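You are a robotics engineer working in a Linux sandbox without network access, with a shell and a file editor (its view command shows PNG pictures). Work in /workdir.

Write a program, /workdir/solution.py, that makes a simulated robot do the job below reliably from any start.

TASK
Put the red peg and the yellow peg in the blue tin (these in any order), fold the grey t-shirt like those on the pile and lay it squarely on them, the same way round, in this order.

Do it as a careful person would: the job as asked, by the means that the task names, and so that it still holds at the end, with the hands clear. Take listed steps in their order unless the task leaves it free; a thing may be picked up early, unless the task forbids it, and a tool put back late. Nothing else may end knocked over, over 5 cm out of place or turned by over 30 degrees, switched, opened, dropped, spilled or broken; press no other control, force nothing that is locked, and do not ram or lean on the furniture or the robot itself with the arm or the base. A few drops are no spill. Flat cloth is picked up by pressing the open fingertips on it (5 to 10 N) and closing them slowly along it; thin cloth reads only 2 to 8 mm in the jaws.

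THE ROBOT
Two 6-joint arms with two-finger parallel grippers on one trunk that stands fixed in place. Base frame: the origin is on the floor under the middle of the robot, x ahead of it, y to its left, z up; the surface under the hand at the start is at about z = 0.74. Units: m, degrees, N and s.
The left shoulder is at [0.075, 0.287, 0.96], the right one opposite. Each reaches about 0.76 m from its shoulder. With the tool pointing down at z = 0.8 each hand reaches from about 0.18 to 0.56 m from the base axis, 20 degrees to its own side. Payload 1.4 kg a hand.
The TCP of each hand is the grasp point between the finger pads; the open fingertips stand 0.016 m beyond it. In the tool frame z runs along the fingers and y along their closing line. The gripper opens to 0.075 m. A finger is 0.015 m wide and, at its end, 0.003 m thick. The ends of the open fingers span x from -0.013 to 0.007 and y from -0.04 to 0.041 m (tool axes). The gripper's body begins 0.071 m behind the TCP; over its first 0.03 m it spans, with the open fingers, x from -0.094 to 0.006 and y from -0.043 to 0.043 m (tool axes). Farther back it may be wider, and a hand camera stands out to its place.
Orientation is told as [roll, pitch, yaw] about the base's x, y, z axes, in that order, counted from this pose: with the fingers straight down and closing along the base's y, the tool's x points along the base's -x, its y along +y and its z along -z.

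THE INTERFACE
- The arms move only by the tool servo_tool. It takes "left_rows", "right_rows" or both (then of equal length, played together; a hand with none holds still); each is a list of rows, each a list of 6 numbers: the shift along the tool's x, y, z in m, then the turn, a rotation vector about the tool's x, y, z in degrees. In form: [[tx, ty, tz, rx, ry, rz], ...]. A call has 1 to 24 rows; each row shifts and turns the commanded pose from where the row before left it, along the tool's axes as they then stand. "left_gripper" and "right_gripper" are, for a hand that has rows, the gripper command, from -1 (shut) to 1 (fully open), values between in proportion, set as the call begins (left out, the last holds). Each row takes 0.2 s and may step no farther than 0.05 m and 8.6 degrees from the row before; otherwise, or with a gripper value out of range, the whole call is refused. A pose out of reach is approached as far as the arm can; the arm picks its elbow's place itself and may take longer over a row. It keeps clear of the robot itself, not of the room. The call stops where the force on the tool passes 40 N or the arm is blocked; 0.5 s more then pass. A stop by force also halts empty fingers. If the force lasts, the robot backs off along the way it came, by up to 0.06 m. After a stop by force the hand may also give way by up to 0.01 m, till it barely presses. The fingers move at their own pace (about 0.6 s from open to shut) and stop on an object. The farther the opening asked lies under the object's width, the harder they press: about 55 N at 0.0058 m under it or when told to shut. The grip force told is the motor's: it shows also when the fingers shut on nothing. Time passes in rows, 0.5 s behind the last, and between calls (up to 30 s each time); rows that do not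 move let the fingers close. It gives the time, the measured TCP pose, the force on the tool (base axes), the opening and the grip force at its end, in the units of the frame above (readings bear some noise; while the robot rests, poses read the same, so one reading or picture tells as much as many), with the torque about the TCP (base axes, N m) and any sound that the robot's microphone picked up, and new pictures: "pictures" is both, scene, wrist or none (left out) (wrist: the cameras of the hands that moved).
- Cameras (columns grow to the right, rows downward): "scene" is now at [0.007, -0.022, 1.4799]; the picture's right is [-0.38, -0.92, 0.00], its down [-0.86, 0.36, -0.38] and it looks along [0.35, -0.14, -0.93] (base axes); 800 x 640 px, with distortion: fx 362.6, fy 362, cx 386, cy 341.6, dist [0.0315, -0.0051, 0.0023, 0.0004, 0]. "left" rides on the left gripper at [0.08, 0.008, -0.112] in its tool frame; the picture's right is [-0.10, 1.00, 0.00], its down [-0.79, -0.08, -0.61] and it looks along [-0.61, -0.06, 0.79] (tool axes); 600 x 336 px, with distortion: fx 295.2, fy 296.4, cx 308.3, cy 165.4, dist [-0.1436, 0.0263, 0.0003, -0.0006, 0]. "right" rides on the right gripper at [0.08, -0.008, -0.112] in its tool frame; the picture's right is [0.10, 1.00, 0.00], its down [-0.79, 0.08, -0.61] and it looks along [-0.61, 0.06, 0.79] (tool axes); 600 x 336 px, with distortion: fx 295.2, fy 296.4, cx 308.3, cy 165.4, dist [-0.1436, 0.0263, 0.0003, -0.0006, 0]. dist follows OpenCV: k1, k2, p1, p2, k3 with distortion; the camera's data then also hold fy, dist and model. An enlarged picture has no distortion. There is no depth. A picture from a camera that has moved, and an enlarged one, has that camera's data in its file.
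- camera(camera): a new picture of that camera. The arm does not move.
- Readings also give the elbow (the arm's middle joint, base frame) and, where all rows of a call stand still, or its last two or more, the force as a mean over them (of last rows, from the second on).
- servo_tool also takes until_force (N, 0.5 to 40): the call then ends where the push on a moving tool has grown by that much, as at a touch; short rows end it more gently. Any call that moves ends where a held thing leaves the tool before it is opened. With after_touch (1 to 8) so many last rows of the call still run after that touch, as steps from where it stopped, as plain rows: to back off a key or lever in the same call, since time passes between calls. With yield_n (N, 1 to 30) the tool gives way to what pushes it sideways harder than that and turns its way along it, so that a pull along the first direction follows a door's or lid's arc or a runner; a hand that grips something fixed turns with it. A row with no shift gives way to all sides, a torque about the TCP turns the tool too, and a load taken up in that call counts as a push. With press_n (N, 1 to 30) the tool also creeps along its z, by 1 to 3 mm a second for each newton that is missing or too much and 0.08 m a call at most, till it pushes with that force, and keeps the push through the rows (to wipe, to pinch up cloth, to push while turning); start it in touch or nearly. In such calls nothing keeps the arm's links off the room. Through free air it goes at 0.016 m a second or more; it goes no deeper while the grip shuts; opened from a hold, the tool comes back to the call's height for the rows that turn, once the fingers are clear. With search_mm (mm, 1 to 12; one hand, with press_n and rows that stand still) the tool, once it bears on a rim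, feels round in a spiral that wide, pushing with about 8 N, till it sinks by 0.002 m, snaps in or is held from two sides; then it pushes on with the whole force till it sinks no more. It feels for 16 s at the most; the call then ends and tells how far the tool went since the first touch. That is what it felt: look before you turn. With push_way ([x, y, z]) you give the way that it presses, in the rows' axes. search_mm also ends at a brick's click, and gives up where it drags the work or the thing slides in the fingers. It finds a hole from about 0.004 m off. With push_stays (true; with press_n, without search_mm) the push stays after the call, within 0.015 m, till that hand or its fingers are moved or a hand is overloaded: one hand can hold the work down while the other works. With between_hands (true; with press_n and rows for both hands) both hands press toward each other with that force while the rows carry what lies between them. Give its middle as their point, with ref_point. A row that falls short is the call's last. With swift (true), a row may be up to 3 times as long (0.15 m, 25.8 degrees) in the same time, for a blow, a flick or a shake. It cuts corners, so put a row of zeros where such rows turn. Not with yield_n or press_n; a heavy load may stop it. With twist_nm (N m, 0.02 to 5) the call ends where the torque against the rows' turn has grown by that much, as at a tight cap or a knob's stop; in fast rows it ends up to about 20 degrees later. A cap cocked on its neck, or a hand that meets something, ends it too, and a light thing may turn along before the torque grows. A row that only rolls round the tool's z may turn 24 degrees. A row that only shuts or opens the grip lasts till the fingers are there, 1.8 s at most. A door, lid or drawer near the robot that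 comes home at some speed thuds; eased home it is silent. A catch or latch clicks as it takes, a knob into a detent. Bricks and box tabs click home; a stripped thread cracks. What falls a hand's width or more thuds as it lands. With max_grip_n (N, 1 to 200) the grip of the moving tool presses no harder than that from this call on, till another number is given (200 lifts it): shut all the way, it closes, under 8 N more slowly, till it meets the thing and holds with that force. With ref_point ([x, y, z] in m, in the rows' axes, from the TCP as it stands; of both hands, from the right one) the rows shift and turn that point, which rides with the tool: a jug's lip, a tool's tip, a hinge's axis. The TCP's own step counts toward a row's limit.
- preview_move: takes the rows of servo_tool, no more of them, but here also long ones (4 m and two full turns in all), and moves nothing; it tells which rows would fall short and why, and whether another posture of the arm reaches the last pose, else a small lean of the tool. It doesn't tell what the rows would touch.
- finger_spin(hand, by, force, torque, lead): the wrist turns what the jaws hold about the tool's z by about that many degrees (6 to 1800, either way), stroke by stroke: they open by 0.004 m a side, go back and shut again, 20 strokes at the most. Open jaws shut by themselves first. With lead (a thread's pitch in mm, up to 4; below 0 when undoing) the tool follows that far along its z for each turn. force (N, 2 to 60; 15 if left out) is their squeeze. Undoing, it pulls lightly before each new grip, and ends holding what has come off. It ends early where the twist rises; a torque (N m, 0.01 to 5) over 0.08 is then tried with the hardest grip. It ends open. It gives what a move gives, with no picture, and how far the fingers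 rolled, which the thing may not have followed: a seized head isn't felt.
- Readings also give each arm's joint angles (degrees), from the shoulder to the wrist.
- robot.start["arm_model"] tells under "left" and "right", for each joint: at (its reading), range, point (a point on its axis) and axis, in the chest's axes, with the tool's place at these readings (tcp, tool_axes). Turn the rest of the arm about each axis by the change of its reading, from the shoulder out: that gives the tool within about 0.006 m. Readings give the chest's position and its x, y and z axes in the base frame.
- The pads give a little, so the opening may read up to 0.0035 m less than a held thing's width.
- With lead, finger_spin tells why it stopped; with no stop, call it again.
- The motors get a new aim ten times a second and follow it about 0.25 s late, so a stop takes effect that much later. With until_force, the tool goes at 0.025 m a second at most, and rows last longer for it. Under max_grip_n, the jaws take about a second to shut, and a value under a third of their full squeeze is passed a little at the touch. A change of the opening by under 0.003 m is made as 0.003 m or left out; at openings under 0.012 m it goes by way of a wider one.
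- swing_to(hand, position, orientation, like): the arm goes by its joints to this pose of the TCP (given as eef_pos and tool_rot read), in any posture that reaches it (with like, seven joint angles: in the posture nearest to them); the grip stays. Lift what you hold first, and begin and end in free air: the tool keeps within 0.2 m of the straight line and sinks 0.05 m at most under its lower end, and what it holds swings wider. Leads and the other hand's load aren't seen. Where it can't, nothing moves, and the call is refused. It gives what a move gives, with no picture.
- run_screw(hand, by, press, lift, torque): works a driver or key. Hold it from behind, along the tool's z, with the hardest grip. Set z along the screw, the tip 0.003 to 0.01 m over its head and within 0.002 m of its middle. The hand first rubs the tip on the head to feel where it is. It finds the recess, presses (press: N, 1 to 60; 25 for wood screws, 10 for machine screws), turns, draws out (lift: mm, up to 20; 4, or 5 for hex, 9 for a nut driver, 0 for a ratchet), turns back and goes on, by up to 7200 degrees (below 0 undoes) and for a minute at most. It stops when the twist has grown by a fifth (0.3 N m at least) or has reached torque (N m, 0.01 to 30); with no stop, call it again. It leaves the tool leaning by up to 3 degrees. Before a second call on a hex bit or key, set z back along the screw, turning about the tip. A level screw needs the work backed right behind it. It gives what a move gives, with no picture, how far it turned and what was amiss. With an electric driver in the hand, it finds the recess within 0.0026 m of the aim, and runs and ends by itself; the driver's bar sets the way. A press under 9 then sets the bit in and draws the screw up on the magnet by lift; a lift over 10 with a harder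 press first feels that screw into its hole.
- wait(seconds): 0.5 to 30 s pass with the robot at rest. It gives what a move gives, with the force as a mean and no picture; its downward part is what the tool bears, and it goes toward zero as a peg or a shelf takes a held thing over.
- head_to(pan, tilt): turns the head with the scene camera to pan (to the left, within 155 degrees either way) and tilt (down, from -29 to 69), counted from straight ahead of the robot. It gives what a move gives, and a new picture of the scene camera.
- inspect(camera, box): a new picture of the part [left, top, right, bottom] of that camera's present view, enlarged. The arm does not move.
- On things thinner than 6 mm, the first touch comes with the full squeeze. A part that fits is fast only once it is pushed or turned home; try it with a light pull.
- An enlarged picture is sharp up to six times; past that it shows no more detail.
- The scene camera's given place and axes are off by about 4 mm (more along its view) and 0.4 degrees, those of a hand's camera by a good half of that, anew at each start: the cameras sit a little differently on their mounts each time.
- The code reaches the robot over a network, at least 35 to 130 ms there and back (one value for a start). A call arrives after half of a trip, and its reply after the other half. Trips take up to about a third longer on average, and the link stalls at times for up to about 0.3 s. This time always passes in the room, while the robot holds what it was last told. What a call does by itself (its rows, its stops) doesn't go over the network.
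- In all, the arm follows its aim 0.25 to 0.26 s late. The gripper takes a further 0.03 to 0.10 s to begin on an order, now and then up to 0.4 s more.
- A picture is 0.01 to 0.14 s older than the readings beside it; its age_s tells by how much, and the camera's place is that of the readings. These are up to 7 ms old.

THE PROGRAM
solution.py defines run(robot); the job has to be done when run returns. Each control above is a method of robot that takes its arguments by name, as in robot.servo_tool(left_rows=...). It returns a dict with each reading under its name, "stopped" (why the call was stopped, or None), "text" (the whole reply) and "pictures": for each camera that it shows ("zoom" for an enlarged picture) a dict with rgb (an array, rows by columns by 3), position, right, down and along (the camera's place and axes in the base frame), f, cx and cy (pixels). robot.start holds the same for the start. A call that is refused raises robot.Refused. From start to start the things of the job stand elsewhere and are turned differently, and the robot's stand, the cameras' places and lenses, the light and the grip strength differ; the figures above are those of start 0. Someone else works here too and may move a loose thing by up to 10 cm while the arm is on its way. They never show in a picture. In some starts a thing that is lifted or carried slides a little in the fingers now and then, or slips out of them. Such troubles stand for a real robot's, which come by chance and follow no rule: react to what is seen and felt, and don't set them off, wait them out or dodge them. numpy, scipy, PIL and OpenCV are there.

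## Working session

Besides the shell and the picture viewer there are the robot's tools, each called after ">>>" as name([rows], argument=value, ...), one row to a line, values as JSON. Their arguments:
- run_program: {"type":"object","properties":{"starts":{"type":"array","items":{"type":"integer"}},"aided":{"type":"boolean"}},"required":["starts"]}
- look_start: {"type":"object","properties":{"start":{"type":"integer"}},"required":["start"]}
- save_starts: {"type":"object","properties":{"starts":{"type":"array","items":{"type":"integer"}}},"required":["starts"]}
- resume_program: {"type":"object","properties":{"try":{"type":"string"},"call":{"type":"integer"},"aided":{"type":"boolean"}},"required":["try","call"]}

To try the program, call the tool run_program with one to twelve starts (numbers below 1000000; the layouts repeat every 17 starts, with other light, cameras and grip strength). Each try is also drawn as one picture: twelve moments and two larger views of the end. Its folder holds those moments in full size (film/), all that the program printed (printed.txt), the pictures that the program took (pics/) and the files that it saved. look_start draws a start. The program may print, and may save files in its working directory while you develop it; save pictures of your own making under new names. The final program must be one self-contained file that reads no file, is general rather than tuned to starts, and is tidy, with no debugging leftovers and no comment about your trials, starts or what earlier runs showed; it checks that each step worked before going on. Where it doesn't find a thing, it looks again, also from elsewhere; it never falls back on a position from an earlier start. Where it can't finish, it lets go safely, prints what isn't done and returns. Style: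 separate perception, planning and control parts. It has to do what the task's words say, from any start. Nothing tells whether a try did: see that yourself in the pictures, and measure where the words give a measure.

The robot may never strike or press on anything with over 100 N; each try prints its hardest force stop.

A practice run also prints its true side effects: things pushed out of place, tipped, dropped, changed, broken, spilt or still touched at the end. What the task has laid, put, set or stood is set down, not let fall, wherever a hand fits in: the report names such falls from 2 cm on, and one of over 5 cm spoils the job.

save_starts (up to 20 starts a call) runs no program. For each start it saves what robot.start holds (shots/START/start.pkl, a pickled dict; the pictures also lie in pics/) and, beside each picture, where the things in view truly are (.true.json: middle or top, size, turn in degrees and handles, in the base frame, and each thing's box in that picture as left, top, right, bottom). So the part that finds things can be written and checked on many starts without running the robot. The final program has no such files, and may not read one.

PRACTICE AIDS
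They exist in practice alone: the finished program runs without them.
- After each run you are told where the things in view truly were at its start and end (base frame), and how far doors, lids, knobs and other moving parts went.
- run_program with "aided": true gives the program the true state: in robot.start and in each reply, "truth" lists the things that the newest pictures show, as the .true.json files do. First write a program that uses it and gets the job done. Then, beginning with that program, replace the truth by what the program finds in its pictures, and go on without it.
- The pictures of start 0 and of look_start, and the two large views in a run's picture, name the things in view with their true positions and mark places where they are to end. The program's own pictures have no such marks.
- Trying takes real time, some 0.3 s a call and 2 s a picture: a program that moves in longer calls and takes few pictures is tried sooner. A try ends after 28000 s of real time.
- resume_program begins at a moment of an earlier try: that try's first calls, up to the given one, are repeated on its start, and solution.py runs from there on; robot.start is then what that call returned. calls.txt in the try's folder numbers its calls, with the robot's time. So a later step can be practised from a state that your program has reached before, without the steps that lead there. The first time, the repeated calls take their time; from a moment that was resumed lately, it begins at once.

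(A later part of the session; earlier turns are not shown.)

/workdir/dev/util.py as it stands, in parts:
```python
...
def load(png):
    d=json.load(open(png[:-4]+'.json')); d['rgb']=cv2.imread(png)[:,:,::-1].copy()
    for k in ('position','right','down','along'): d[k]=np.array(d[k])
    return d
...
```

```bash
cd /workdir && cat src/5_job.py; cat dev/cfg.py; cat dev/hook.py; cat dev/mk.sh
```

```text
# ======================================================================================
# The job
# ======================================================================================

class Job:
    """The steps of the job. Each looks before it acts and checks what came of it."""

    PEG_HAND = "left"

    def __init__(self, robot):
        self.arms, self.eyes = Arms(robot), Eyes(robot)
        self.tin = None         # the inside of the tin
        self.shirt = None       # the frame at the shirt's hem, while its sides are folded
        self.bundle = None      # the shirt's rectangle after that, with u towards the collar
        self.pile = None

    def survey(self, name, finder, place=None, radius=0.35):
        self.arms.park()
        return self.eyes.find(name, finder, place, radius)

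    # ------------------------------------------------------------------------ pegs

    def locate_tin(self):
        rough = self.tin or self.survey("blue tin", find_tin)
        self.tin = self.survey("blue tin", find_tin, rough.origin, 0.22)

    def peg_is_stowed(self, colour):
        self.locate_tin()
        return peg_is_in_tin(self.eyes.close_up(self.tin.origin, 0.15), colour, self.tin)

    def stow_peg(self, colour, lane):
        for _ in range(4):
            if self.peg_is_stowed(colour):
                return
            try:
                self.set_peg_down(colour, self.pick_peg(colour), lane)
            except Setback as setback:
                print(f"{colour} peg: {setback}")
                self.make_safe()
        if not self.peg_is_stowed(colour):
            raise Setback(f"the {colour} peg is not in the tin")

    def pick_peg(self, colour):
        hand, arms = self.PEG_HAND, self.arms
        name = colour + " peg"
        peg = self.survey(name, lambda picture: find_peg(picture, colour),
                          (self.tin.origin + [0.2, 0.1]) / 2, 0.35)
        for _ in range(3):
            grasp = plan_peg_grasp(hand, peg, self.tin)
            arms.travel({hand: grasp.raised(0.045)}, height=TABLE + 0.07, grips={hand: 0.04})
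            seen = find_peg(arms.look(hand), colour)
            if seen is None:
                raise Setback("it is not under the hand")
            aside = abs(peg.to_own(seen.origin)[1]) + 0.001 * abs(wrap(seen.yaw - peg.yaw, 180))
            peg, moved = seen, aside > 0.03 or distance(seen.origin, peg.origin) > 0.03
            if not moved:
                break
        grasp = plan_peg_grasp(hand, peg, self.tin)
        arms.go({hand: grasp.raised(0.02)}, rest=1)
        arms.touch_down(hand, grasp, 3)
        if arms.pose(hand).tip[2] > TABLE + 0.02:
            raise Setback("a finger came down on something")
        arms.error[hand][2] += TABLE - arms.pose(hand).tip[2]
        arms.go({hand: arms.pose(hand).raised(0.004)})
        arms.stay([hand], grips={hand: 0})
        if arms.opening(hand) < 0.005:
            raise Setback("the fingers missed it")
        return HeldPeg.taken(peg, arms.pose(hand))

    def set_peg_down(self, colour, held, lane):
        hand, arms = self.PEG_HAND, self.arms
        tin = self.tin
        for _ in range(3):
            lookout = plan_tin_lookout(hand, tin, plan_peg_release(hand, tin, held, lane))
            arms.travel({hand: lookout}, height=lookout.tip[2], step=0.03)
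            picture, read = arms.look(hand), arms.reading(hand)
            if arms.opening(hand) < 0.005:
                raise Setback("it slipped out of the fingers")
            slid = peg_in_hand(picture, colour, read.tcp + read.axes @ held.middle, read.axes @ held.axes[0])
            held = held.slid(slid or 0)
            seen = tin_from_hand(picture, read.tip, tin)
            if seen is None:
                raise Setback("the tin is not ahead of the hand")
            tin, moved = seen, distance(seen.origin, tin.origin) > 0.035
            if not moved:
                break
        arms.error[hand][:2] = 0
        release = plan_peg_release(hand, tin, held, lane)
        lowest = (release.tcp + held.corners @ release.axes.T)[:, 2].min()
        above = release.raised(max(0, TIN_RIM + 0.012 - min(lowest, release.tip[2])))
        arms.go({hand: above})
        arms.go({hand: release}, step=0.012)
        arms.settle({hand: release})
        arms.stay([hand], grips={hand: arms.opening(hand) + 0.012})
        arms.go({hand: within_reach(hand, above.shifted(-0.01 * release.axes[:, 2]))})
        arms.travel({hand: lookout.raised(0.06)})

    # ------------------------------------------------------------------------ cloth

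    def take_hold(self, pinches, opening, outline, radius):
        """Pinch the cloth at these poses, after setting each hand right by what its camera shows."""
        arms = self.arms
        for hand, pose in pinches.items():
            arms.travel({hand: within_reach(hand, pose.raised(0.04))}, grips={hand: opening})
            error = hand_error(arms.look(hand), arms.reading(hand).tip, outline, radius)
            if error is not None:
                arms.correct(hand, error)
            inward = at_height(direction(heading(outline.middle - pose.tip[:2])), 0)
            if not any(arms.pinch(hand, pose.shifted(deeper * inward), opening)
                       for deeper in (0, 0.005, 0.012)):
                raise Setback(f"the {hand} hand got no hold of the shirt")

    def carry(self, paths, step=0.02):
        self.arms.follow(paths, step=step, grips={hand: 0 for hand in paths})
        for hand in paths:
            if not self.arms.holds(hand):
                raise Setback(f"the shirt slipped out of the {hand} hand")

    def lay(self, paths, aways, step=0.02):
        self.carry(paths, step)
        self.arms.settle({hand: path[-1] for hand, path in paths.items()})
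        self.arms.let_go(aways)

    def fold_side(self, side, outline, place, folds):
        pinches = plan_side_pinches(self.shirt, side)
        self.take_hold(pinches, SIDE_OPENING, outline, 0.4)
        paths = plan_side_fold(self.shirt, place, side, pinches, folds)
        self.shirt = place
        self.lay(paths, {hand: -0.02 * SIDE[side] * place.axes[1] for hand in SIDE})

    def fold_left_side(self):
        rough, _ = self.survey("flat shirt", find_flat_shirt)
        self.shirt, outline = self.survey("flat shirt", find_flat_shirt,
                                          rough.to_base([SHIRT_LENGTH / 2, 0]), 0.4)
        self.fold_side("left", outline, plan_work_place(self.shirt, self.tin), (0.1, 0.1075))

    def fold_right_side(self):
        self.shirt, outline, left_fold = self.survey(
            "half-folded shirt", lambda picture: find_half_folded_shirt(picture, self.shirt),
            self.shirt.to_base([SHIRT_LENGTH / 2, -0.05]), 0.38)
        fold = np.clip(np.interp(SLEEVE_GRIP[0], [0, NECK], left_fold) - FOLDED_SIZE[1], -0.12, -0.1)
        place = Frame(self.shirt.to_base(RIGHT_DRAG), self.shirt.yaw)
        self.bundle = Box(place.to_base([NECK / 2, 0]), place.yaw, np.array([NECK, FOLDED_SIZE[1]]))
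        self.fold_side("right", outline, place, (-0.1, fold))

    def locate_bundle(self, z=TABLE + 3 * LAYER):
        self.bundle, outline = self.survey(
            "folded shirt", lambda picture: find_bundle(picture, self.bundle, z),
            self.bundle.origin, self.bundle.size[0] / 2 + 0.16)
        return outline

    def pull_nearer(self):
        """Slide the strip towards the robot till the hands reach its shoulders; give its outline."""
        for _ in range(3):
            outline = self.locate_bundle(TABLE + 2 * LAYER)
            stroke = plan_pull_nearer(self.bundle, outline)
            if stroke is None:
                return outline
            self.arms.push_along(stroke, FULL_OPENING, force=5)
        raise Setback("the shoulders did not come within reach")

    def fold_shoulders_over(self):
        """Lift the shoulders, which draws the hem away from the robot, and lay them on the hem."""
        outline = self.pull_nearer()
        strip = self.bundle
        pinches = plan_shoulder_pinches(strip, outline)
        held = np.array([held_spot(strip, pose, END_OPENING, strip.origin) for pose in pinches.values()])
        beyond = (outline.contour @ strip.axes[0]).max() - strip.to_base(held.mean(axis=0)) @ strip.axes[0]
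        half_span = distance(*held) / 2 + TAUT
        self.take_hold(pinches, END_OPENING, outline, 0.25)
        start, y = np.mean([pose.tip[:2] for pose in pinches.values()], axis=0)
        lane, height, top = Frame(np.array([0, y]), 0.0), 0.22, start + 0.01
        first = np.mean([pose.angles * [side, 1, side] for pose, side in zip(pinches.values(), SIDE.values())], axis=0)
        hanging = (-70, 30, 10)
        self.carry(plan_both_hands(lane, [(start - 0.01, TABLE + 0.05), (start - 0.005, TABLE + 0.14), (top, TABLE + height)],
                                   half_span, np.linspace(first, hanging, 4)[1:]), step=0.025)
        expected = Frame(lane.to_base([top - SHIRT_LENGTH + beyond + hanging_loss(height, 0.06), 0]), 0.0)
        hem = find_hem(self.eyes.close_up(expected.to_base([0.05, 0]), 0.2), expected) or expected
        end, reach = beyond - OVERLAP, FOLDED_SIZE[0] - beyond
        profile = [(end + reach * (1 + direction(angle)[0]), TABLE + 0.015 + 0.9 * reach * direction(angle)[1])
                   for angle in (90, 115, 140, 160, 176)]
        self.bundle = Box(hem.to_base([FOLDED_SIZE[0] / 2 - OVERLAP, 0]), hem.yaw + 180, FOLDED_SIZE)
        self.carry(plan_both_hands(hem, profile, half_span, np.linspace(hanging, LAYING, 5)), step=0.025)
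        self.arms.let_go({hand: -hem.axes[0] * AWAY for hand in SIDE}, LET_GO)

    def turn_round(self):
        """Turn the bundle on the table, with both hands pressed on it, till it lies like the pile."""
        self.locate_pile()
        for _ in range(4):
            self.locate_bundle()
            bundle = self.bundle
            turn = wrap(self.pile.yaw - bundle.yaw)
            if abs(turn) < 15:
                return
            goal = Box(np.array([0.43, -0.06]), bundle.yaw + turn / np.ceil(abs(turn) / 110), bundle.size)
            self.arms.push_along(plan_turning_stroke(bundle, goal), 0.04)
            self.bundle = goal
        raise Setback("the folded shirt did not turn round")

    def locate_pile(self):
        def finder(picture):
            return find_pile(picture, self.bundle.origin)
        rough = self.pile or self.survey("pile", finder, self.bundle.origin - [0, 0.25], 0.5)[0]
        self.pile, outline = self.survey("pile", finder, rough.origin, 0.28)
        return outline

    def bring_beside_pile(self):
        """Slide the bundle to where its diagonal is in line with the pile's."""
        hand = "right"
        self.locate_pile()
        goal = self.pile.to_base(FOLDED_SIZE + 0.01)
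        for _ in range(3):
            self.locate_bundle()
            bundle = self.bundle
            turn = wrap(self.pile.yaw - bundle.yaw)
            if distance(bundle.origin, goal) < 0.035 and abs(turn) < 12:
                return
            yaw, tilt, _ = hand_pose(hand, at_height(goal, TABLE + 0.04), azimuth(hand, goal), 10, level=True).angles
            own = self.pile.to_own(bundle.origin)
            corner = self.pile.to_base([max(own[0], FOLDED_SIZE[0]), max(own[1], FOLDED_SIZE[1] + 0.02)])
            stops = [bundle.origin, (corner + (bundle.origin + goal) / 2) / 2,
                     goal + 0.012 * direction(heading(goal - bundle.origin))]
            path = [hand_pose(hand, at_height(stop, TABLE + 0.015), yaw - turn * (1 - share), tilt, level=True)
                    for stop, share in zip(stops, (0, 0.5, 1))]
            self.arms.push_along({hand: path}, FULL_OPENING, force=5)
            self.bundle = Box(goal, self.pile.yaw, bundle.size)

    def draw_onto_pile(self):
        """Draw the bundle onto the pile along their common diagonal, by its near corner."""
        hand, pile = "right", self.pile
        outline = self.locate_bundle()
        bundle = self.bundle
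        outward = direction(heading(bundle.corner((-1, -1)) - bundle.origin))
        pinch = edge_pinch(hand, outline.extreme(outward), outward, 10)
        self.take_hold({hand: pinch}, EDGE_OPENING, outline, 0.2)
        pull = direction(heading(pile.to_base(-bundle.size) - pile.origin))
        end = pile.to_base(-bundle.size / 2) - 0.022 * pull
        start = pinch.tip[:2] + 0.025 * pull
        tips = at_height(np.linspace(start, end, 4), PILE_TOP + 0.022)
        path = hand_path(hand, tips, pinch.angles, (heading(pull) + 90, 25, 8))
        self.bundle = Box(pile.origin, pile.yaw, bundle.size)
        self.lay({hand: path}, {hand: 0.017 * pull}, step=0.015)

    # ------------------------------------------------------------------------ all of it

    def make_safe(self):
        """Set down what the hands hold, let go of it and park."""
        arms = self.arms
        holding = [hand for hand in SIDE if arms.holds(hand) and arms.opening(hand) < 0.024]
        try:
            for hand in holding:
                pose = arms.pose(hand)
                arms.go({hand: pose.raised(min(0, TABLE + 0.02 - pose.tip[2]))})
        except Setback:
            pass
        arms.let_go({hand: np.zeros(2) for hand in SIDE}, opening=0.04)
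        arms.park()

    def steps(self):
        return (("put the red peg in the tin", lambda: self.stow_peg("red", 1)),
                ("put the yellow peg in the tin", lambda: self.stow_peg("yellow", -1)),
                ("fold the shirt's left side in", self.fold_left_side),
                ("fold its right side in", self.fold_right_side),
                ("fold its shoulders over", self.fold_shoulders_over),
                ("turn it round", self.turn_round),
                ("bring it beside the pile", self.bring_beside_pile),
                ("lay it on the pile", self.draw_onto_pile))


def run(robot):
    job = Job(robot)
    steps = job.steps()
    for index, (_, step) in enumerate(steps):
        try:
            step()
        except (Setback, robot.Refused) as setback:
            print(f"Stopped: {setback}. Not done: {'; '.join(name for name, _ in steps[index:])}.")
            job.make_safe()
            return
    job.arms.park()


TRACE="find_flat_shirt find_half_folded_shirt find_bundle find_pile find_hem plan_work_place tin_from_hand"
WATCH=("grey t-shirt",)
STEPS=range(8)
RIGHT_HEM=((-50,10,-20),(-10,-5,-45)); RIGHT_DRAG=(-0.01,-0.035)
SHOULDER_REACH,FROM_SIDE,SPLAY,INSIDE,LEAN=0.64,0.005,35,0.01,5
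END_OPENING,TAUT,OVERLAP,LAYING,AWAY,LET_GO=0.05,0.005,0.005,(-90,25,25),0.02,0.028
TURN_INSET=np.array([0.045,0.035])
def SETUP(job):
    global RIGHT_HEM,RIGHT_DRAG,SHOULDER_REACH,FROM_SIDE,SPLAY,INSIDE,LEAN,END_OPENING,TAUT,OVERLAP,LAYING,AWAY,LET_GO
    n=[0,1,3,7,8,9,2,4,5].index(which(job))
    RIGHT_HEM=[((-50,10,-20),(-10,-5,-45)),((-40,10,-20),(35,-15,-30)),((-65,35,0),(-65,42,-10))][n%3]
    V=n//3
    if V==1: SHOULDER_REACH,FROM_SIDE,SPLAY,LAYING=0.61,0.014,15,(-90,25,35)
    if V==2: SPLAY,FROM_SIDE,LAYING=45,0.0,(-115,20,25)
def FINISH(job): job.eyes.close_up(job.bundle.origin,0.25)


# ---------------------------------------------------------------- DEV HOOK
import pickle, traceback, time as _time
np.set_printoptions(precision=4, suppress=True, linewidth=220)
_LOG = open("log.txt", "w")
def log(*a): print(*a, file=_LOG, flush=True)
def short(v):
    if isinstance(v, Box): return f"Box({v.origin},{v.yaw:.1f},{v.size})"
    if isinstance(v, Frame): return f"Frame({v.origin},{v.yaw:.1f})"
    if isinstance(v, Outline): return f"Outline(area {v.area:.4f})"
    if isinstance(v, Pose): return f"Pose({v.tip},{np.round(v.angles)})"
    if isinstance(v, tuple): return "(" + ", ".join(map(short, v)) + ")"
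    return str(v)
def traced(name):
    f = globals()[name]
    def g(*a, **k):
        r = f(*a, **k); log(f"   > {name}: {short(r)}"); return r
    globals()[name] = g
for _n in TRACE.split(): traced(_n)
_follow=Arms.follow
def follow(self,paths,*a,**k):
    try: return _follow(self,paths,*a,**k)
    finally: log("      d",*[f"{h[0]}{np.round(1000*(self.pose(h).tip-p[-1].tip))}" for h,p in paths.items()])
Arms.follow=follow
_rf=robust_fit
def robust_fit(m,g,sp,sc):
    r=_rf(m,g,sp,sc)
    if len(r)==6 and sc[0]==20 and len(sc)==4: log("   > fit",np.round(r[:3]*1000),np.round(r[3:],1),len(m(r)),np.mean(np.abs(m(r))<4).round(2))
    return r
class Proxy:
    def __init__(s, r): s.r = r; s.start = r.start; s.Refused = r.Refused; s.n = 0; s.truth = None; s.pics = []
    def __getattr__(s, name):
        def call(**k):
            r = getattr(s.r, name)(**k); s.n += 1
            o = f"{s.n:3d} {r.get('clock', 0):6.1f} {name[:5]}"
            if name == "servo_tool":
                for h in SIDE:
                    if h + "_rows" in k:
                        a = tool_axes(r[h + "_tool_rot"][2], -r[h + "_tool_rot"][1], r[h + "_tool_rot"][0])
                        p = Pose(np.array(r[h + "_eef_pos"]) + tip_offset(a), a)
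                        o += f" {h[0]}{len(k[h + '_rows'])} {np.round(p.tip, 3)} {np.round(p.angles)} F{np.round(r[h + '_ft_force'])} w{r[h + '_grip_width'] * 1000:.1f} g{r[h + '_grasp_force']:.0f}"
                if "press_n" in k: o += " P"
            for c in r.get("pictures", {}): o += " pic:" + c
            log(o, r.get("stopped") or "")
            for l in r["text"].split("\n"):
                if l and not l.startswith(("left_", "right_", "clock", "chest", "head", "left joints", "right joints", "stops so", "stopped in")) and name == "servo_tool": log("      !", l[:250])
            if r.get("truth") and ("scene" in r["pictures"] or "zoom" in r["pictures"]):
                t = [(t["name"], t.get("own_corners"), t.get("neck"), t.get("top_z")) if t["name"] == "grey t-shirt" else (t["name"], t.get("centre", t.get("top")), t["yaw"], t.get("tilt")) for t in r["truth"] if t["name"] in WATCH]
                if t != s.truth and t: log("      T", *t)
                s.truth = t
            return r
        return call
def run(robot):
    robot = Proxy(robot); job = Job(robot)
    SETUP(job)
    for i, (name, step) in enumerate(job.steps()):
        if i not in STEPS: continue
        log(f"== {i} {name}; after call {robot.n}; tin={short(job.tin)} shirt={short(job.shirt)} bundle={short(job.bundle)} pile={short(job.pile)}")
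        try: step()
        except (Setback, robot.Refused) as e:
            log("SETBACK", e); print("SETBACK", name, e); break
        except Exception:
            log(traceback.format_exc()); print("CRASH", traceback.format_exc()[-600:]); break
    log(f"== end; after call {robot.n}; tin={short(job.tin)} shirt={short(job.shirt)} bundle={short(job.bundle)} pile={short(job.pile)}")
    try: job.make_safe() if any(job.arms.opening(h)<0.02 for h in SIDE) else job.arms.park(); FINISH(job)
    except Exception as e: print('END',e)
cd /workdir
if [ "$1" = final ]; then cat src/[1-5]_*.py > solution.py; else cat src/[1-5]_*.py dev/starts.py dev/cfg.py dev/hook.py > solution.py; fi
python -m py_compile solution.py
```

```bash
cd /workdir && ls runs | tail -12; ls runs/033_start1 runs/033_start1/film; grep -n "==" runs/033_start1/log.txt | cut -c1-260; tail -22 runs/033_start1/log.txt | cut -c1-330; cat dev/util.py dev/stages.py dev/widths.py dev/dry.py
```

```text
032_start7
032_start8
032_start9
033_start0
033_start1
033_start2
033_start3
033_start4
033_start5
033_start7
033_start8
033_start9
runs/033_start1:
calls.txt
film
film.png
log.txt
pics
printed.txt
solution.py

runs/033_start1/film:
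00_0s.png
01_12s.png
02_36s.png
03_56s.png
04_74s.png
05_95s.png
06_124s.png
07_156s.png
08_196s.png
09_241s.png
10_305s.png
11_348s.png
1:== 0 put the red peg in the tin; after call 0; tin=None shirt=None bundle=None pile=None
40:== 1 put the yellow peg in the tin; after call 24; tin=Box([0.6141 0.2251],-11.5,[0.104 0.094]) shirt=None bundle=None pile=None
74:== 2 fold the shirt's left side in; after call 45; tin=Box([0.6141 0.2251],-11.3,[0.104 0.094]) shirt=None bundle=None pile=None
111:== 3 fold its right side in; after call 67; tin=Box([0.6141 0.2251],-11.3,[0.104 0.094]) shirt=Frame([0.23 0.  ],0.0) bundle=None pile=None
152:== 4 fold its shoulders over; after call 91; tin=Box([0.6141 0.2251],-11.3,[0.104 0.094]) shirt=Frame([ 0.2274 -0.0526],3.2) bundle=Box([ 0.4655 -0.0393],3.2,[0.477 0.215]) pile=None
214:== 5 turn it round; after call 128; tin=Box([0.6141 0.2251],-11.3,[0.104 0.094]) shirt=Frame([ 0.2274 -0.0526],3.2) bundle=Box([ 0.4347 -0.0439],182.5,[0.244 0.215]) pile=None
261:== 6 bring it beside the pile; after call 153; tin=Box([0.6141 0.2251],-11.3,[0.104 0.094]) shirt=Frame([ 0.2274 -0.0526],3.2) bundle=Box([ 0.4284 -0.0603],17.1,[0.2466 0.2183]) pile=Box([ 0.3873 -0.4935],7.8,[0.244 0.215])
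281:== 7 lay it on the pile; after call 163; tin=Box([0.6141 0.2251],-11.3,[0.104 0.094]) shirt=Frame([ 0.2274 -0.0526],3.2) bundle=Box([ 0.6039 -0.2203],-2.5,[0.2423 0.2213]) pile=Box([ 0.3875 -0.4934],7.9,[0.244 0.215])
307:== end; after call 179; tin=Box([0.6141 0.2251],-11.3,[0.104 0.094]) shirt=Frame([ 0.2274 -0.0526],3.2) bundle=Box([ 0.3875 -0.4934],7.9,[0.2425 0.2213]) pile=Box([ 0.3875 -0.4934],7.9,[0.244 0.215])
168  318.4 servo r2 [ 0.496 -0.314  0.763] [-50.  10.   7.] F[ 2. -1. -1.] w54.7 g0 
      d r[ 0. -1. -2.]
169  319.9 servo r4 [ 0.497 -0.314  0.748] [-50.  10.   7.] F[1. 0. 1.] w54.7 g0 P 
      d r[ 1.  0. -8.]
170  320.9 servo r2 [ 0.497 -0.313  0.743] [-50.  10.   7.] F[-1. -1.  5.] w54.7 g0 P 
171  321.9 servo r2 [ 0.497 -0.313  0.742] [-50.  10.   7.] F[-3. -0.  8.] w54.7 g0 P 
172  323.1 servo r1 [ 0.504 -0.31   0.743] [-50.  10.   9.] F[-3.  2.  9.] w29.6 g0 P 
173  324.2 servo r1 [ 0.509 -0.307  0.744] [-51.  10.  10.] F[-2.  1.  7.] w11.4 g6 P 
174  329.9 servo r1 [ 0.509 -0.307  0.745] [-51.  10.  10.] F[-2.  1.  6.] w6.5 g27 
175  335.5 servo r24 [ 0.328 -0.547  0.808] [-42.  21.   5.] F[-1.  1. -0.] w6.1 g26 
176  337.2 servo r5 [ 0.293 -0.608  0.814] [-40.  25.   5.] F[-2.  2.  0.] w6.1 g26 
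      d r[-10.  -4.  13.]
177  338.0 servo r1 [ 0.298 -0.602  0.8  ] [-39.  24.   7.] F[-1.  1.  0.] w6.1 g26 
      d r[-4.  2. -1.]
178  343.6 servo r1 [ 0.301 -0.603  0.8  ] [-39.  24.   7.] F[-0.  1.  1.] w28.1 g0 
179  345.0 servo r4 [ 0.294 -0.621  0.867] [-39.  26.   7.] F[ 1.  1. -1.] w28.1 g0 
      d r[ 4. -5. -2.]
== end; after call 179; tin=Box([0.6141 0.2251],-11.3,[0.104 0.094]) shirt=Frame([ 0.2274 -0.0526],3.2) bundle=Box([ 0.3875 -0.4934],7.9,[0.2425 0.2213]) pile=Box([ 0.3875 -0.4934],7.9,[0.244 0.215])
180  347.8 servo r10 [ 0.068 -0.573  0.967] [-86.  10.   0.] F[ 0.  0. -2.] w28.1 g0 
      d r[-2. -3.  2.]
181    0.0 inspe pic:zoom 
      T ('grey t-shirt', [[0.427, -0.429, 0.79], [0.466, -0.525, 0.79], [0.388, -0.476, 0.794], [0.378, -0.49, 0.787]], [0.49, -0.475, 0.783], 0.816)
import numpy as np, cv2, pickle, json, glob
def load(png):
    d=json.load(open(png[:-4]+'.json')); d['rgb']=cv2.imread(png)[:,:,::-1].copy()
    for k in ('position','right','down','along'): d[k]=np.array(d[k])
    return d
def project(p,P):
    P=np.asarray(P,float)-p['position']
    x=P@p['right']; y=P@p['down']; z=P@p['along']
    z=np.where(z>1e-3,z,np.nan)
    x=x/z;y=y/z
    k1,k2,p1,p2,k3=p.get('dist',[0]*5) if p.get('dist') is not None else [0]*5
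    r2=x*x+y*y; g=1+k1*r2+k2*r2*r2+k3*r2**3
    xd=x*g+2*p1*x*y+p2*(r2+2*x*x); yd=y*g+p1*(r2+2*y*y)+2*p2*x*y
    u=p['f']*xd+p['cx']; v=p.get('fy',p['f'])*yd+p['cy']
    bad=r2>3
    return np.stack([np.where(bad,np.nan,u),np.where(bad,np.nan,v)],-1)
def ray(p,uv):
    K=np.array([[p['f'],0,p['cx']],[0,p.get('fy',p['f']),p['cy']],[0,0,1.]])
    n=cv2.undistortPoints(np.array(uv,float).reshape(-1,1,2),K,np.array(p.get('dist',[0]*5),float)).reshape(-1,2)
    return n[:,:1]*p['right']+n[:,1:]*p['down']+p['along']
def onplane(p,uv,z):
    d=ray(p,uv); return p['position']+d*((z-p['position'][2])/d[:,2:3])
def top(p,z=0.743,x=(0.1,0.85),y=(-0.8,0.35),res=0.00125,grid=True):
    xs=np.arange(x[1],x[0],-res); ys=np.arange(y[1],y[0],-res)
    Y,X=np.meshgrid(ys,xs)
    uv=np.nan_to_num(project(p,np.stack([X,Y,X*0+z],-1)),nan=-10).astype(np.float32)
    im=cv2.remap(p['rgb'],uv[...,0],uv[...,1],cv2.INTER_LINEAR)[:,:,::-1].copy()
    if grid:
        for gx in np.arange(np.ceil(x[0]*10)/10,x[1],0.1):
            r=int(round((x[1]-gx)/res)); cv2.putText(im,'%.1f'%gx,(0,r),0,0.4,(0,255,255),1)
            for gy in np.arange(np.ceil(y[0]*10)/10,y[1],0.1):
                c=int(round((y[1]-gy)/res)); cv2.drawMarker(im,(c,r),(0,255,255),0,5,1)
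        for gy in np.arange(np.ceil(y[0]*10)/10,y[1],0.1):
            c=int(round((y[1]-gy)/res)); cv2.putText(im,'%.1f'%gy,(c-12,10),0,0.4,(0,255,255),1)
    return im
def sheet(ims,cols,w=None):
    if w: ims=[cv2.resize(i,(w,int(i.shape[0]*w/i.shape[1])),interpolation=cv2.INTER_AREA) for i in ims]
    H=max(i.shape[0] for i in ims); W=max(i.shape[1] for i in ims)
    rows=(len(ims)+cols-1)//cols
    o=np.zeros((rows*H,cols*W,3),np.uint8)
    for k,i in enumerate(ims): o[k//cols*H:k//cols*H+i.shape[0],k%cols*W:k%cols*W+i.shape[1]]=i
    return o
import sys,re; sys.path.insert(0,'/workdir/dev')
from util import *
# usage: stages.py runpattern half res  step:index ...   (pictures of the shirt, centred on what was found)
pat,half,res=sys.argv[1],float(sys.argv[2]),float(sys.argv[3]); want=[w.split(':') for w in sys.argv[4:] if ':' in w]
cols=[int(w) for w in sys.argv[4:] if ':' not in w]
ims=[]
for run in sorted(glob.glob(f'/workdir/runs/{pat}'),key=lambda r:int(r.split('start')[-1].split('_')[0])):
    files=sorted(glob.glob(run+'/pics/*zoom.png')); L=open(run+'/log.txt').read().split('\n')
    shots={}; k=0; step=None; pile=None
    for n,l in enumerate(L):
        if l.startswith('=='):
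            step=l.split()[1].strip(';'); m=re.search(r'pile=Box\(\[\s*(\S+)\s+(\S+?)\s*\],(\S+?),',l); pile=m and [float(x) for x in m.groups()]
        if 'pic:zoom' in l:
            nxt=' '.join(x for x in L[n+1:n+3] if x.startswith('   >'))
            m=re.search(r'> (find_\w+): \(?(?:Box|Frame)\(\[\s*(\S+)\s+(\S+?)\s*\],([-\d.]+)',nxt)
            if step=='end' and pile: c=pile[:2]
            elif m and m[1]!='find_pile': c=[float(m[2])+(0.24 if 'shirt' in m[1] else 0.1 if 'hem' in m[1] else 0),float(m[3])]
            elif step=='end': c=[0.45,-0.06]
            else: c=None
            if c and k<len(files): shots.setdefault(step,[]).append((files[k],c,pile))
            k+=1
    for s,i in want:
        try: f,c,pile=shots[s][int(i)]
        except (KeyError,IndexError): ims.append(np.zeros((10,10,3),np.uint8)); continue
        hx,hy=half,min(half,0.2)
        z=0.79 if s=='end' and pile else 0.748
        im=top(load(f),z,(c[0]-hx,c[0]+hx),(c[1]-hy,c[1]+hy),res=res)
        im=np.uint8(np.clip(im*(235./max(np.percentile(im,99.3),1)),0,255))
        if s=='end' and pile:
            a=np.radians(pile[2]); R=np.array([[np.cos(a),np.sin(a)],[-np.sin(a),np.cos(a)]])
            P=np.array([(1,1),(1,-1),(-1,-1),(-1,1)])*[0.122,0.1075]@R
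            cv2.polylines(im,[np.int32(np.c_[(hy-P[:,1])/res,(hx-P[:,0])/res])],True,(0,0,255),1)
        cv2.putText(im,f"{run.split('start')[-1]} {s}:{i}",(25,32),0,0.6,(0,255,255),1); ims.append(im)
cv2.imwrite('/workdir/tmp/a.png',sheet(ims,cols[0] if cols else len(want)))
import sys,re; sys.path.insert(0,'/workdir/dev')
from util import *
for f in ('1_base','2_see'): exec(open(f'/workdir/src/{f}.py').read())
np.set_printoptions(precision=0,suppress=True,linewidth=200)
def span(fr,o,us):
    c=fr.to_own(o.contour); r=[]
    for u in us:
        v=c[np.abs(c[:,0]-u)<0.006,1]; r.append((v.max(),v.min()) if len(v) else (np.nan,np.nan))
    return np.array(r)*1000
for run in sorted(glob.glob(f'/workdir/runs/{sys.argv[1]}'),key=lambda r:int(r.split('start')[-1])):
    files=sorted(glob.glob(run+'/pics/*zoom.png')); L=open(run+'/log.txt').read().split('\n'); k=0; out=run.split('start')[-1].rjust(3); seen=set(); place=None
    for n,l in enumerate(L):
        if l.startswith('=='): step=l.split()[1]
        m=re.search(r'plan_work_place: Frame\(\[\s*(\S+)\s+(\S+?)\s*\]',l)
        if m: place=np.array([float(m[1]),float(m[2])])
        if 'pic:zoom' in l:
            nxt=' '.join(x for x in L[n+1:n+3] if x.startswith('   >'))
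            m=re.search(r'> (find_\w+): \(?(?:Box|Frame)\(\[\s*(\S+)\s+(\S+?)\s*\],([-\d.]+)',nxt)
            if m and (step,m[1]) not in seen:
                seen.add((step,m[1])); fr=Frame(np.array([float(m[2]),float(m[3])]),float(m[4]))
                if m[1]=='find_half_folded_shirt':
                    o=outline_near(Picture(load(files[k])),fr.to_base([0.24,0]),0.743); s=span(fr,o,(0.03,0.12,0.24,0.36,0.44))
                    out+=f" off {(fr.origin-place)*1000} {fr.yaw:4.1f} left {s[:,0]}"
                if m[1]=='find_bundle' and step=='4':
                    o=outline_near(Picture(load(files[k])),fr.origin,0.746); s=span(fr,o,np.array((0.03,0.12,0.24,0.36,0.44))-0.238)
                    out+=f" strip {s[:,0]-s[:,1]} mid {s.mean(1)}"
                if m[1]=='find_bundle' and step in '567':
                    sz=re.search(r',\[(\S+)\s+(\S+?)\s*\]\)',nxt); out+=f" {step}:{float(sz[1])*1000:.0f}x{float(sz[2])*1000:.0f}"
            k+=1
    print(out)
# dry run of the cloth steps with a perfect fake robot and made-up outlines
import sys,pickle,glob; sys.path.insert(0,'/workdir/dev')
for f in sorted(glob.glob('/workdir/src/[1-5]_*.py')): exec(open(f).read())
exec(open('/workdir/dev/cfg.py').read())
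np.set_printoptions(precision=3,suppress=True,linewidth=200)
S=int(sys.argv[1]); which=lambda job:S
class Fake:
    class Refused(Exception): pass
    def __init__(s):
        s.p={h:[PARKED[h].tcp,PARKED[h].axes] for h in SIDE}; s.w={h:0.075 for h in SIDE}; s.start=s.rep()
    def rep(s):
        r=dict(stopped=None,text='',pictures={})
        for h,(t,a) in s.p.items():
            r[h+'_eef_pos']=t; r[h+'_tool_rot']=Rotation.from_matrix(a@TOOL_DOWN).as_euler('xyz',degrees=True); r[h+'_grip_width']=s.w[h]; r[h+'_ft_force']=[0,0,0]; r[h+'_grasp_force']=10
        return r
    def servo_tool(s,**k):
        for h in SIDE:
            if h+'_gripper' in k: s.w[h]=max(0.0035,(k[h+'_gripper']+1)/2*0.075)
            for row in k.get(h+'_rows',[]):
                t,a=s.p[h]; s.p[h]=[t+a@row[:3],a@Rotation.from_rotvec(row[3:],degrees=True).as_matrix()]
        return s.rep()
def dense(poly,z=0.745):
    c=np.linspace(poly,np.roll(poly,-1,axis=0),60,endpoint=False).transpose(1,0,2).reshape(-1,2); return Outline(c,c,z)
job=Job(Fake()); SETUP(job)
hand_error=lambda *a:None; find_hem=lambda *a:None
job.arms.look=lambda h:None; job.eyes.close_up=lambda *a:None
_f=Arms.follow
def follow(self,paths,**k):
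    if len(next(iter(paths.values())))in range(2,9) and 'turn' not in k or 'press_n' in k:
        for h,p in paths.items(): print('  ',h[0],*[f"{np.round(q.tip,2)}{tuple(q.angles.round().astype(int).tolist())}{'!%d'%shortfall(h,q.tcp,q.axes) if shortfall(h,q.tcp,q.axes)>1 else ''}" for q in p])
    _f(self,paths,**k)
Arms.follow=follow
yc=float(sys.argv[2]); x0=float(sys.argv[3])
job.tin=Box(np.array([0.688,yc+0.31]),0,TIN_INSIDE)
_pa=Arms.push_along
def pa(self,paths,*a,**k):
    if len(paths)==1 and job.bundle.size[0]>0.4:
        p=paths['right']; job.bundle=Box(job.bundle.origin+(p[-1].tip-p[0].tip)[:2],job.bundle.yaw,job.bundle.size)
    _pa(self,paths,*a,**k)
Arms.push_along=pa
def survey(name,finder,place=None,radius=0):
    job.arms.park()
    if name=='flat shirt': f=Frame(np.array([x0,yc]),0.); return f,dense(f.to_base(shirt_polygon()))
    if name=='half-folded shirt': return job.shirt,dense(job.shirt.to_base(shirt_polygon([0.1,0.107]))),np.array([0.1,0.107])
    if name=='folded shirt':
        b=job.bundle
        if b.size[0]>0.4:
            half=np.vstack([(0,0.1),(0.468,0.107),HALF_SHIRT[6:]]); return b,dense(b.to_base(np.vstack([half,half[-2::-1]*[1,-1]])-[NECK/2,0]))
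        return b,dense(b.polygon)
    if name=='pile': b=Box(np.array([0.357,yc-0.37]),-10.,FOLDED_SIZE); return b,dense(b.polygon)
job.survey=survey
for i,(n,st) in enumerate(job.steps()):
    if i>=2 and i in eval(sys.argv[4] if len(sys.argv)>4 else 'range(20)'): print('==',n); st()
```

```bash
cd /workdir && python - <<'E'
import json,glob
f=sorted(glob.glob('shots/1/pics/*scene*.true.json'))
print(f)
for t in json.load(open(f[0])) if isinstance(json.load(open(f[0])),list) else json.load(open(f[0])).items(): print(str(t)[:900])
E
cat runs/033_start1/printed.txt | head -30; ls shots
```

```text
['shots/1/pics/000_scene.true.json']
('time_s', 0.0)
('things', [{'name': 'red peg', 'centre': [0.329, 0.105, 0.748], 'size': [0.076, 0.02, 0.016], 'yaw': 145.0, 'tilt': 0, 'foot_top_z': [0.74, 0.756], 'box': [261, 352, 288, 394]}, {'name': 'peg tin', 'top': [0.618, 0.217, 0.744], 'size': [0.094, 0.104], 'yaw': -102.0}, {'name': 'yellow peg', 'centre': [0.476, 0.113, 0.748], 'size': [0.076, 0.02, 0.016], 'yaw': -65.0, 'tilt': 0, 'foot_top_z': [0.74, 0.756], 'box': [243, 289, 281, 318]}, {'name': 'grey t-shirt', 'centre': [0.494, -0.13, 0.742], 'corners': [[0.621, 0.145, 0.743], [0.234, 0.052, 0.743], [0.234, -0.312, 0.742], [0.621, -0.405, 0.743]], 'top_z': 0.747, 'own_corners': [[0.234, -0.312, 0.742], [0.234, 0.052, 0.743], [0.621, 0.145, 0.743], [0.621, -0.405, 0.743]], 'lies_open': 1.0, 'neck': [0.718, -0.13, 0.742], 'box': [235, 206, 509, 414]}, {'name': 'hessian', 'centre': [0.382, 0.384, 0.759], 'corners': [[0.404, 0.491, 0.768], [0
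0
1
10
11
12
13
14
15
16
2
3
4
5
6
7
8
9
```

```bash
cd /workdir && python - <<'E'
import json,glob
for s in (1,3):
  d=json.load(open(f'shots/{s}/pics/000_scene.true.json'))
  for t in d['things']: print(str(t)[:420])
  print([k for k in d if k!='things'])
E
python dev/stages.py '033_start[13479]' 0.19 0.00095 5:0 7:0 end:0
```

```text
{'name': 'red peg', 'centre': [0.329, 0.105, 0.748], 'size': [0.076, 0.02, 0.016], 'yaw': 145.0, 'tilt': 0, 'foot_top_z': [0.74, 0.756], 'box': [261, 352, 288, 394]}
{'name': 'peg tin', 'top': [0.618, 0.217, 0.744], 'size': [0.094, 0.104], 'yaw': -102.0}
{'name': 'yellow peg', 'centre': [0.476, 0.113, 0.748], 'size': [0.076, 0.02, 0.016], 'yaw': -65.0, 'tilt': 0, 'foot_top_z': [0.74, 0.756], 'box': [243, 289, 281, 318]}
{'name': 'grey t-shirt', 'centre': [0.494, -0.13, 0.742], 'corners': [[0.621, 0.145, 0.743], [0.234, 0.052, 0.743], [0.234, -0.312, 0.742], [0.621, -0.405, 0.743]], 'top_z': 0.747, 'own_corners': [[0.234, -0.312, 0.742], [0.234, 0.052, 0.743], [0.621, 0.145, 0.743], [0.621, -0.405, 0.743]], 'lies_open': 1.0, 'neck': [0.718, -0.13, 0.742], 'box': [235, 206, 509, 414]}
{'name': 'hessian', 'centre': [0.382, 0.384, 0.759], 'corners': [[0.404, 0.491, 0.768], [0.279, 0.369, 0.743], [0.384, 0.256, 0.762], [0.467, 0.286, 0.743]], 'top_z': 0.798, 'own_corners': [[0.364, 0.493, 0.743], [0.396, 0.396, 0.743], [0.467, 0.286, 0.743], [0.279, 0.369, 0.743]], 'lies_open': 0.35, 'box': [31, 329, 190, 437]}
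{'name': 'long fence', 'centre': [0.545, 0.685, 0.759], 'size': [0.248, 0.018, 0.036], 'yaw': -90.0, 'tilt': 0, 'foot_top_z': [0.74, 0.778], 'box': [-50, 317, 18, 345]}
{'name': 'short fence', 'centre': [0.58, 0.42, 0.758], 'size': [0.218, 0.018, 0.036], 'yaw': -90.0, 'tilt': 0, 'foot_top_z': [0.74, 0.776], 'box': [23, 271, 152, 309]}
{'name': 'long fence', 'centre': [0.595, 0.685, 0.758], 'size': [0.248, 0.018, 0.036], 'yaw': -90.0, 'tilt': 0, 'foot_top_z': [0.74, 0.776], 'box': [-50, 295, 20, 323]}
{'name': 'short fence', 'centre': [0.63, 0.42, 0.758], 'size': [0.218, 0.018, 0.036], 'yaw': -90.0, 'tilt': 0, 'foot_top_z': [0.74, 0.776], 'box': [26, 250, 151, 287]}
['time_s']
{'name': 'red peg', 'centre': [0.313, 0.151, 0.748], 'size': [0.076, 0.02, 0.016], 'yaw': -85.0, 'tilt': 0, 'foot_top_z': [0.74, 0.756], 'box': [291, 363, 324, 376]}
{'name': 'peg tin', 'top': [0.655, 0.287, 0.744], 'size': [0.094, 0.104], 'yaw': -95.0}
{'name': 'yellow peg', 'centre': [0.406, 0.149, 0.748], 'size': [0.076, 0.02, 0.016], 'yaw': -92.0, 'tilt': 0, 'foot_top_z': [0.74, 0.756], 'box': [291, 330, 324, 341]}
{'name': 'grey t-shirt', 'centre': [0.444, -0.08, 0.742], 'corners': [[0.571, 0.195, 0.743], [0.184, 0.102, 0.743], [0.184, -0.262, 0.742], [0.571, -0.355, 0.743]], 'top_z': 0.747, 'own_corners': [[0.184, -0.262, 0.742], [0.184, 0.102, 0.743], [0.571, 0.195, 0.743], [0.571, -0.355, 0.743]], 'lies_open': 1.0, 'neck': [0.668, -0.08, 0.742], 'box': [288, 259, 489, 420]}
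{'name': 'hessian', 'centre': [0.332, 0.434, 0.759], 'corners': [[0.354, 0.541, 0.768], [0.229, 0.419, 0.743], [0.334, 0.306, 0.762], [0.417, 0.336, 0.743]], 'top_z': 0.798, 'own_corners': [[0.314, 0.543, 0.743], [0.346, 0.446, 0.743], [0.417, 0.336, 0.743], [0.229, 0.419, 0.743]], 'lies_open': 0.35, 'box': [137, 341, 244, 421]}
{'name': 'short fence', 'centre': [0.53, 0.47, 0.758], 'size': [0.218, 0.018, 0.036], 'yaw': -90.0, 'tilt': 0, 'foot_top_z': [0.74, 0.776], 'box': [130, 296, 224, 315]}
{'name': 'blue tin', 'centre': [0.655, 0.287, 0.757], 'size': [0.1, 0.11, 0.035], 'yaw': -95.0, 'tilt': 0, 'foot_top_z': [0.74, 0.775], 'box': [246, 241, 277, 280]}
{'name': 'short fence', 'centre': [0.58, 0.47, 0.758], 'size': [0.218, 0.018, 0.036], 'yaw': -90.0, 'tilt': 0, 'foot_top_z': [0.74, 0.776], 'box': [134, 281, 226, 299]}
['time_s']
```

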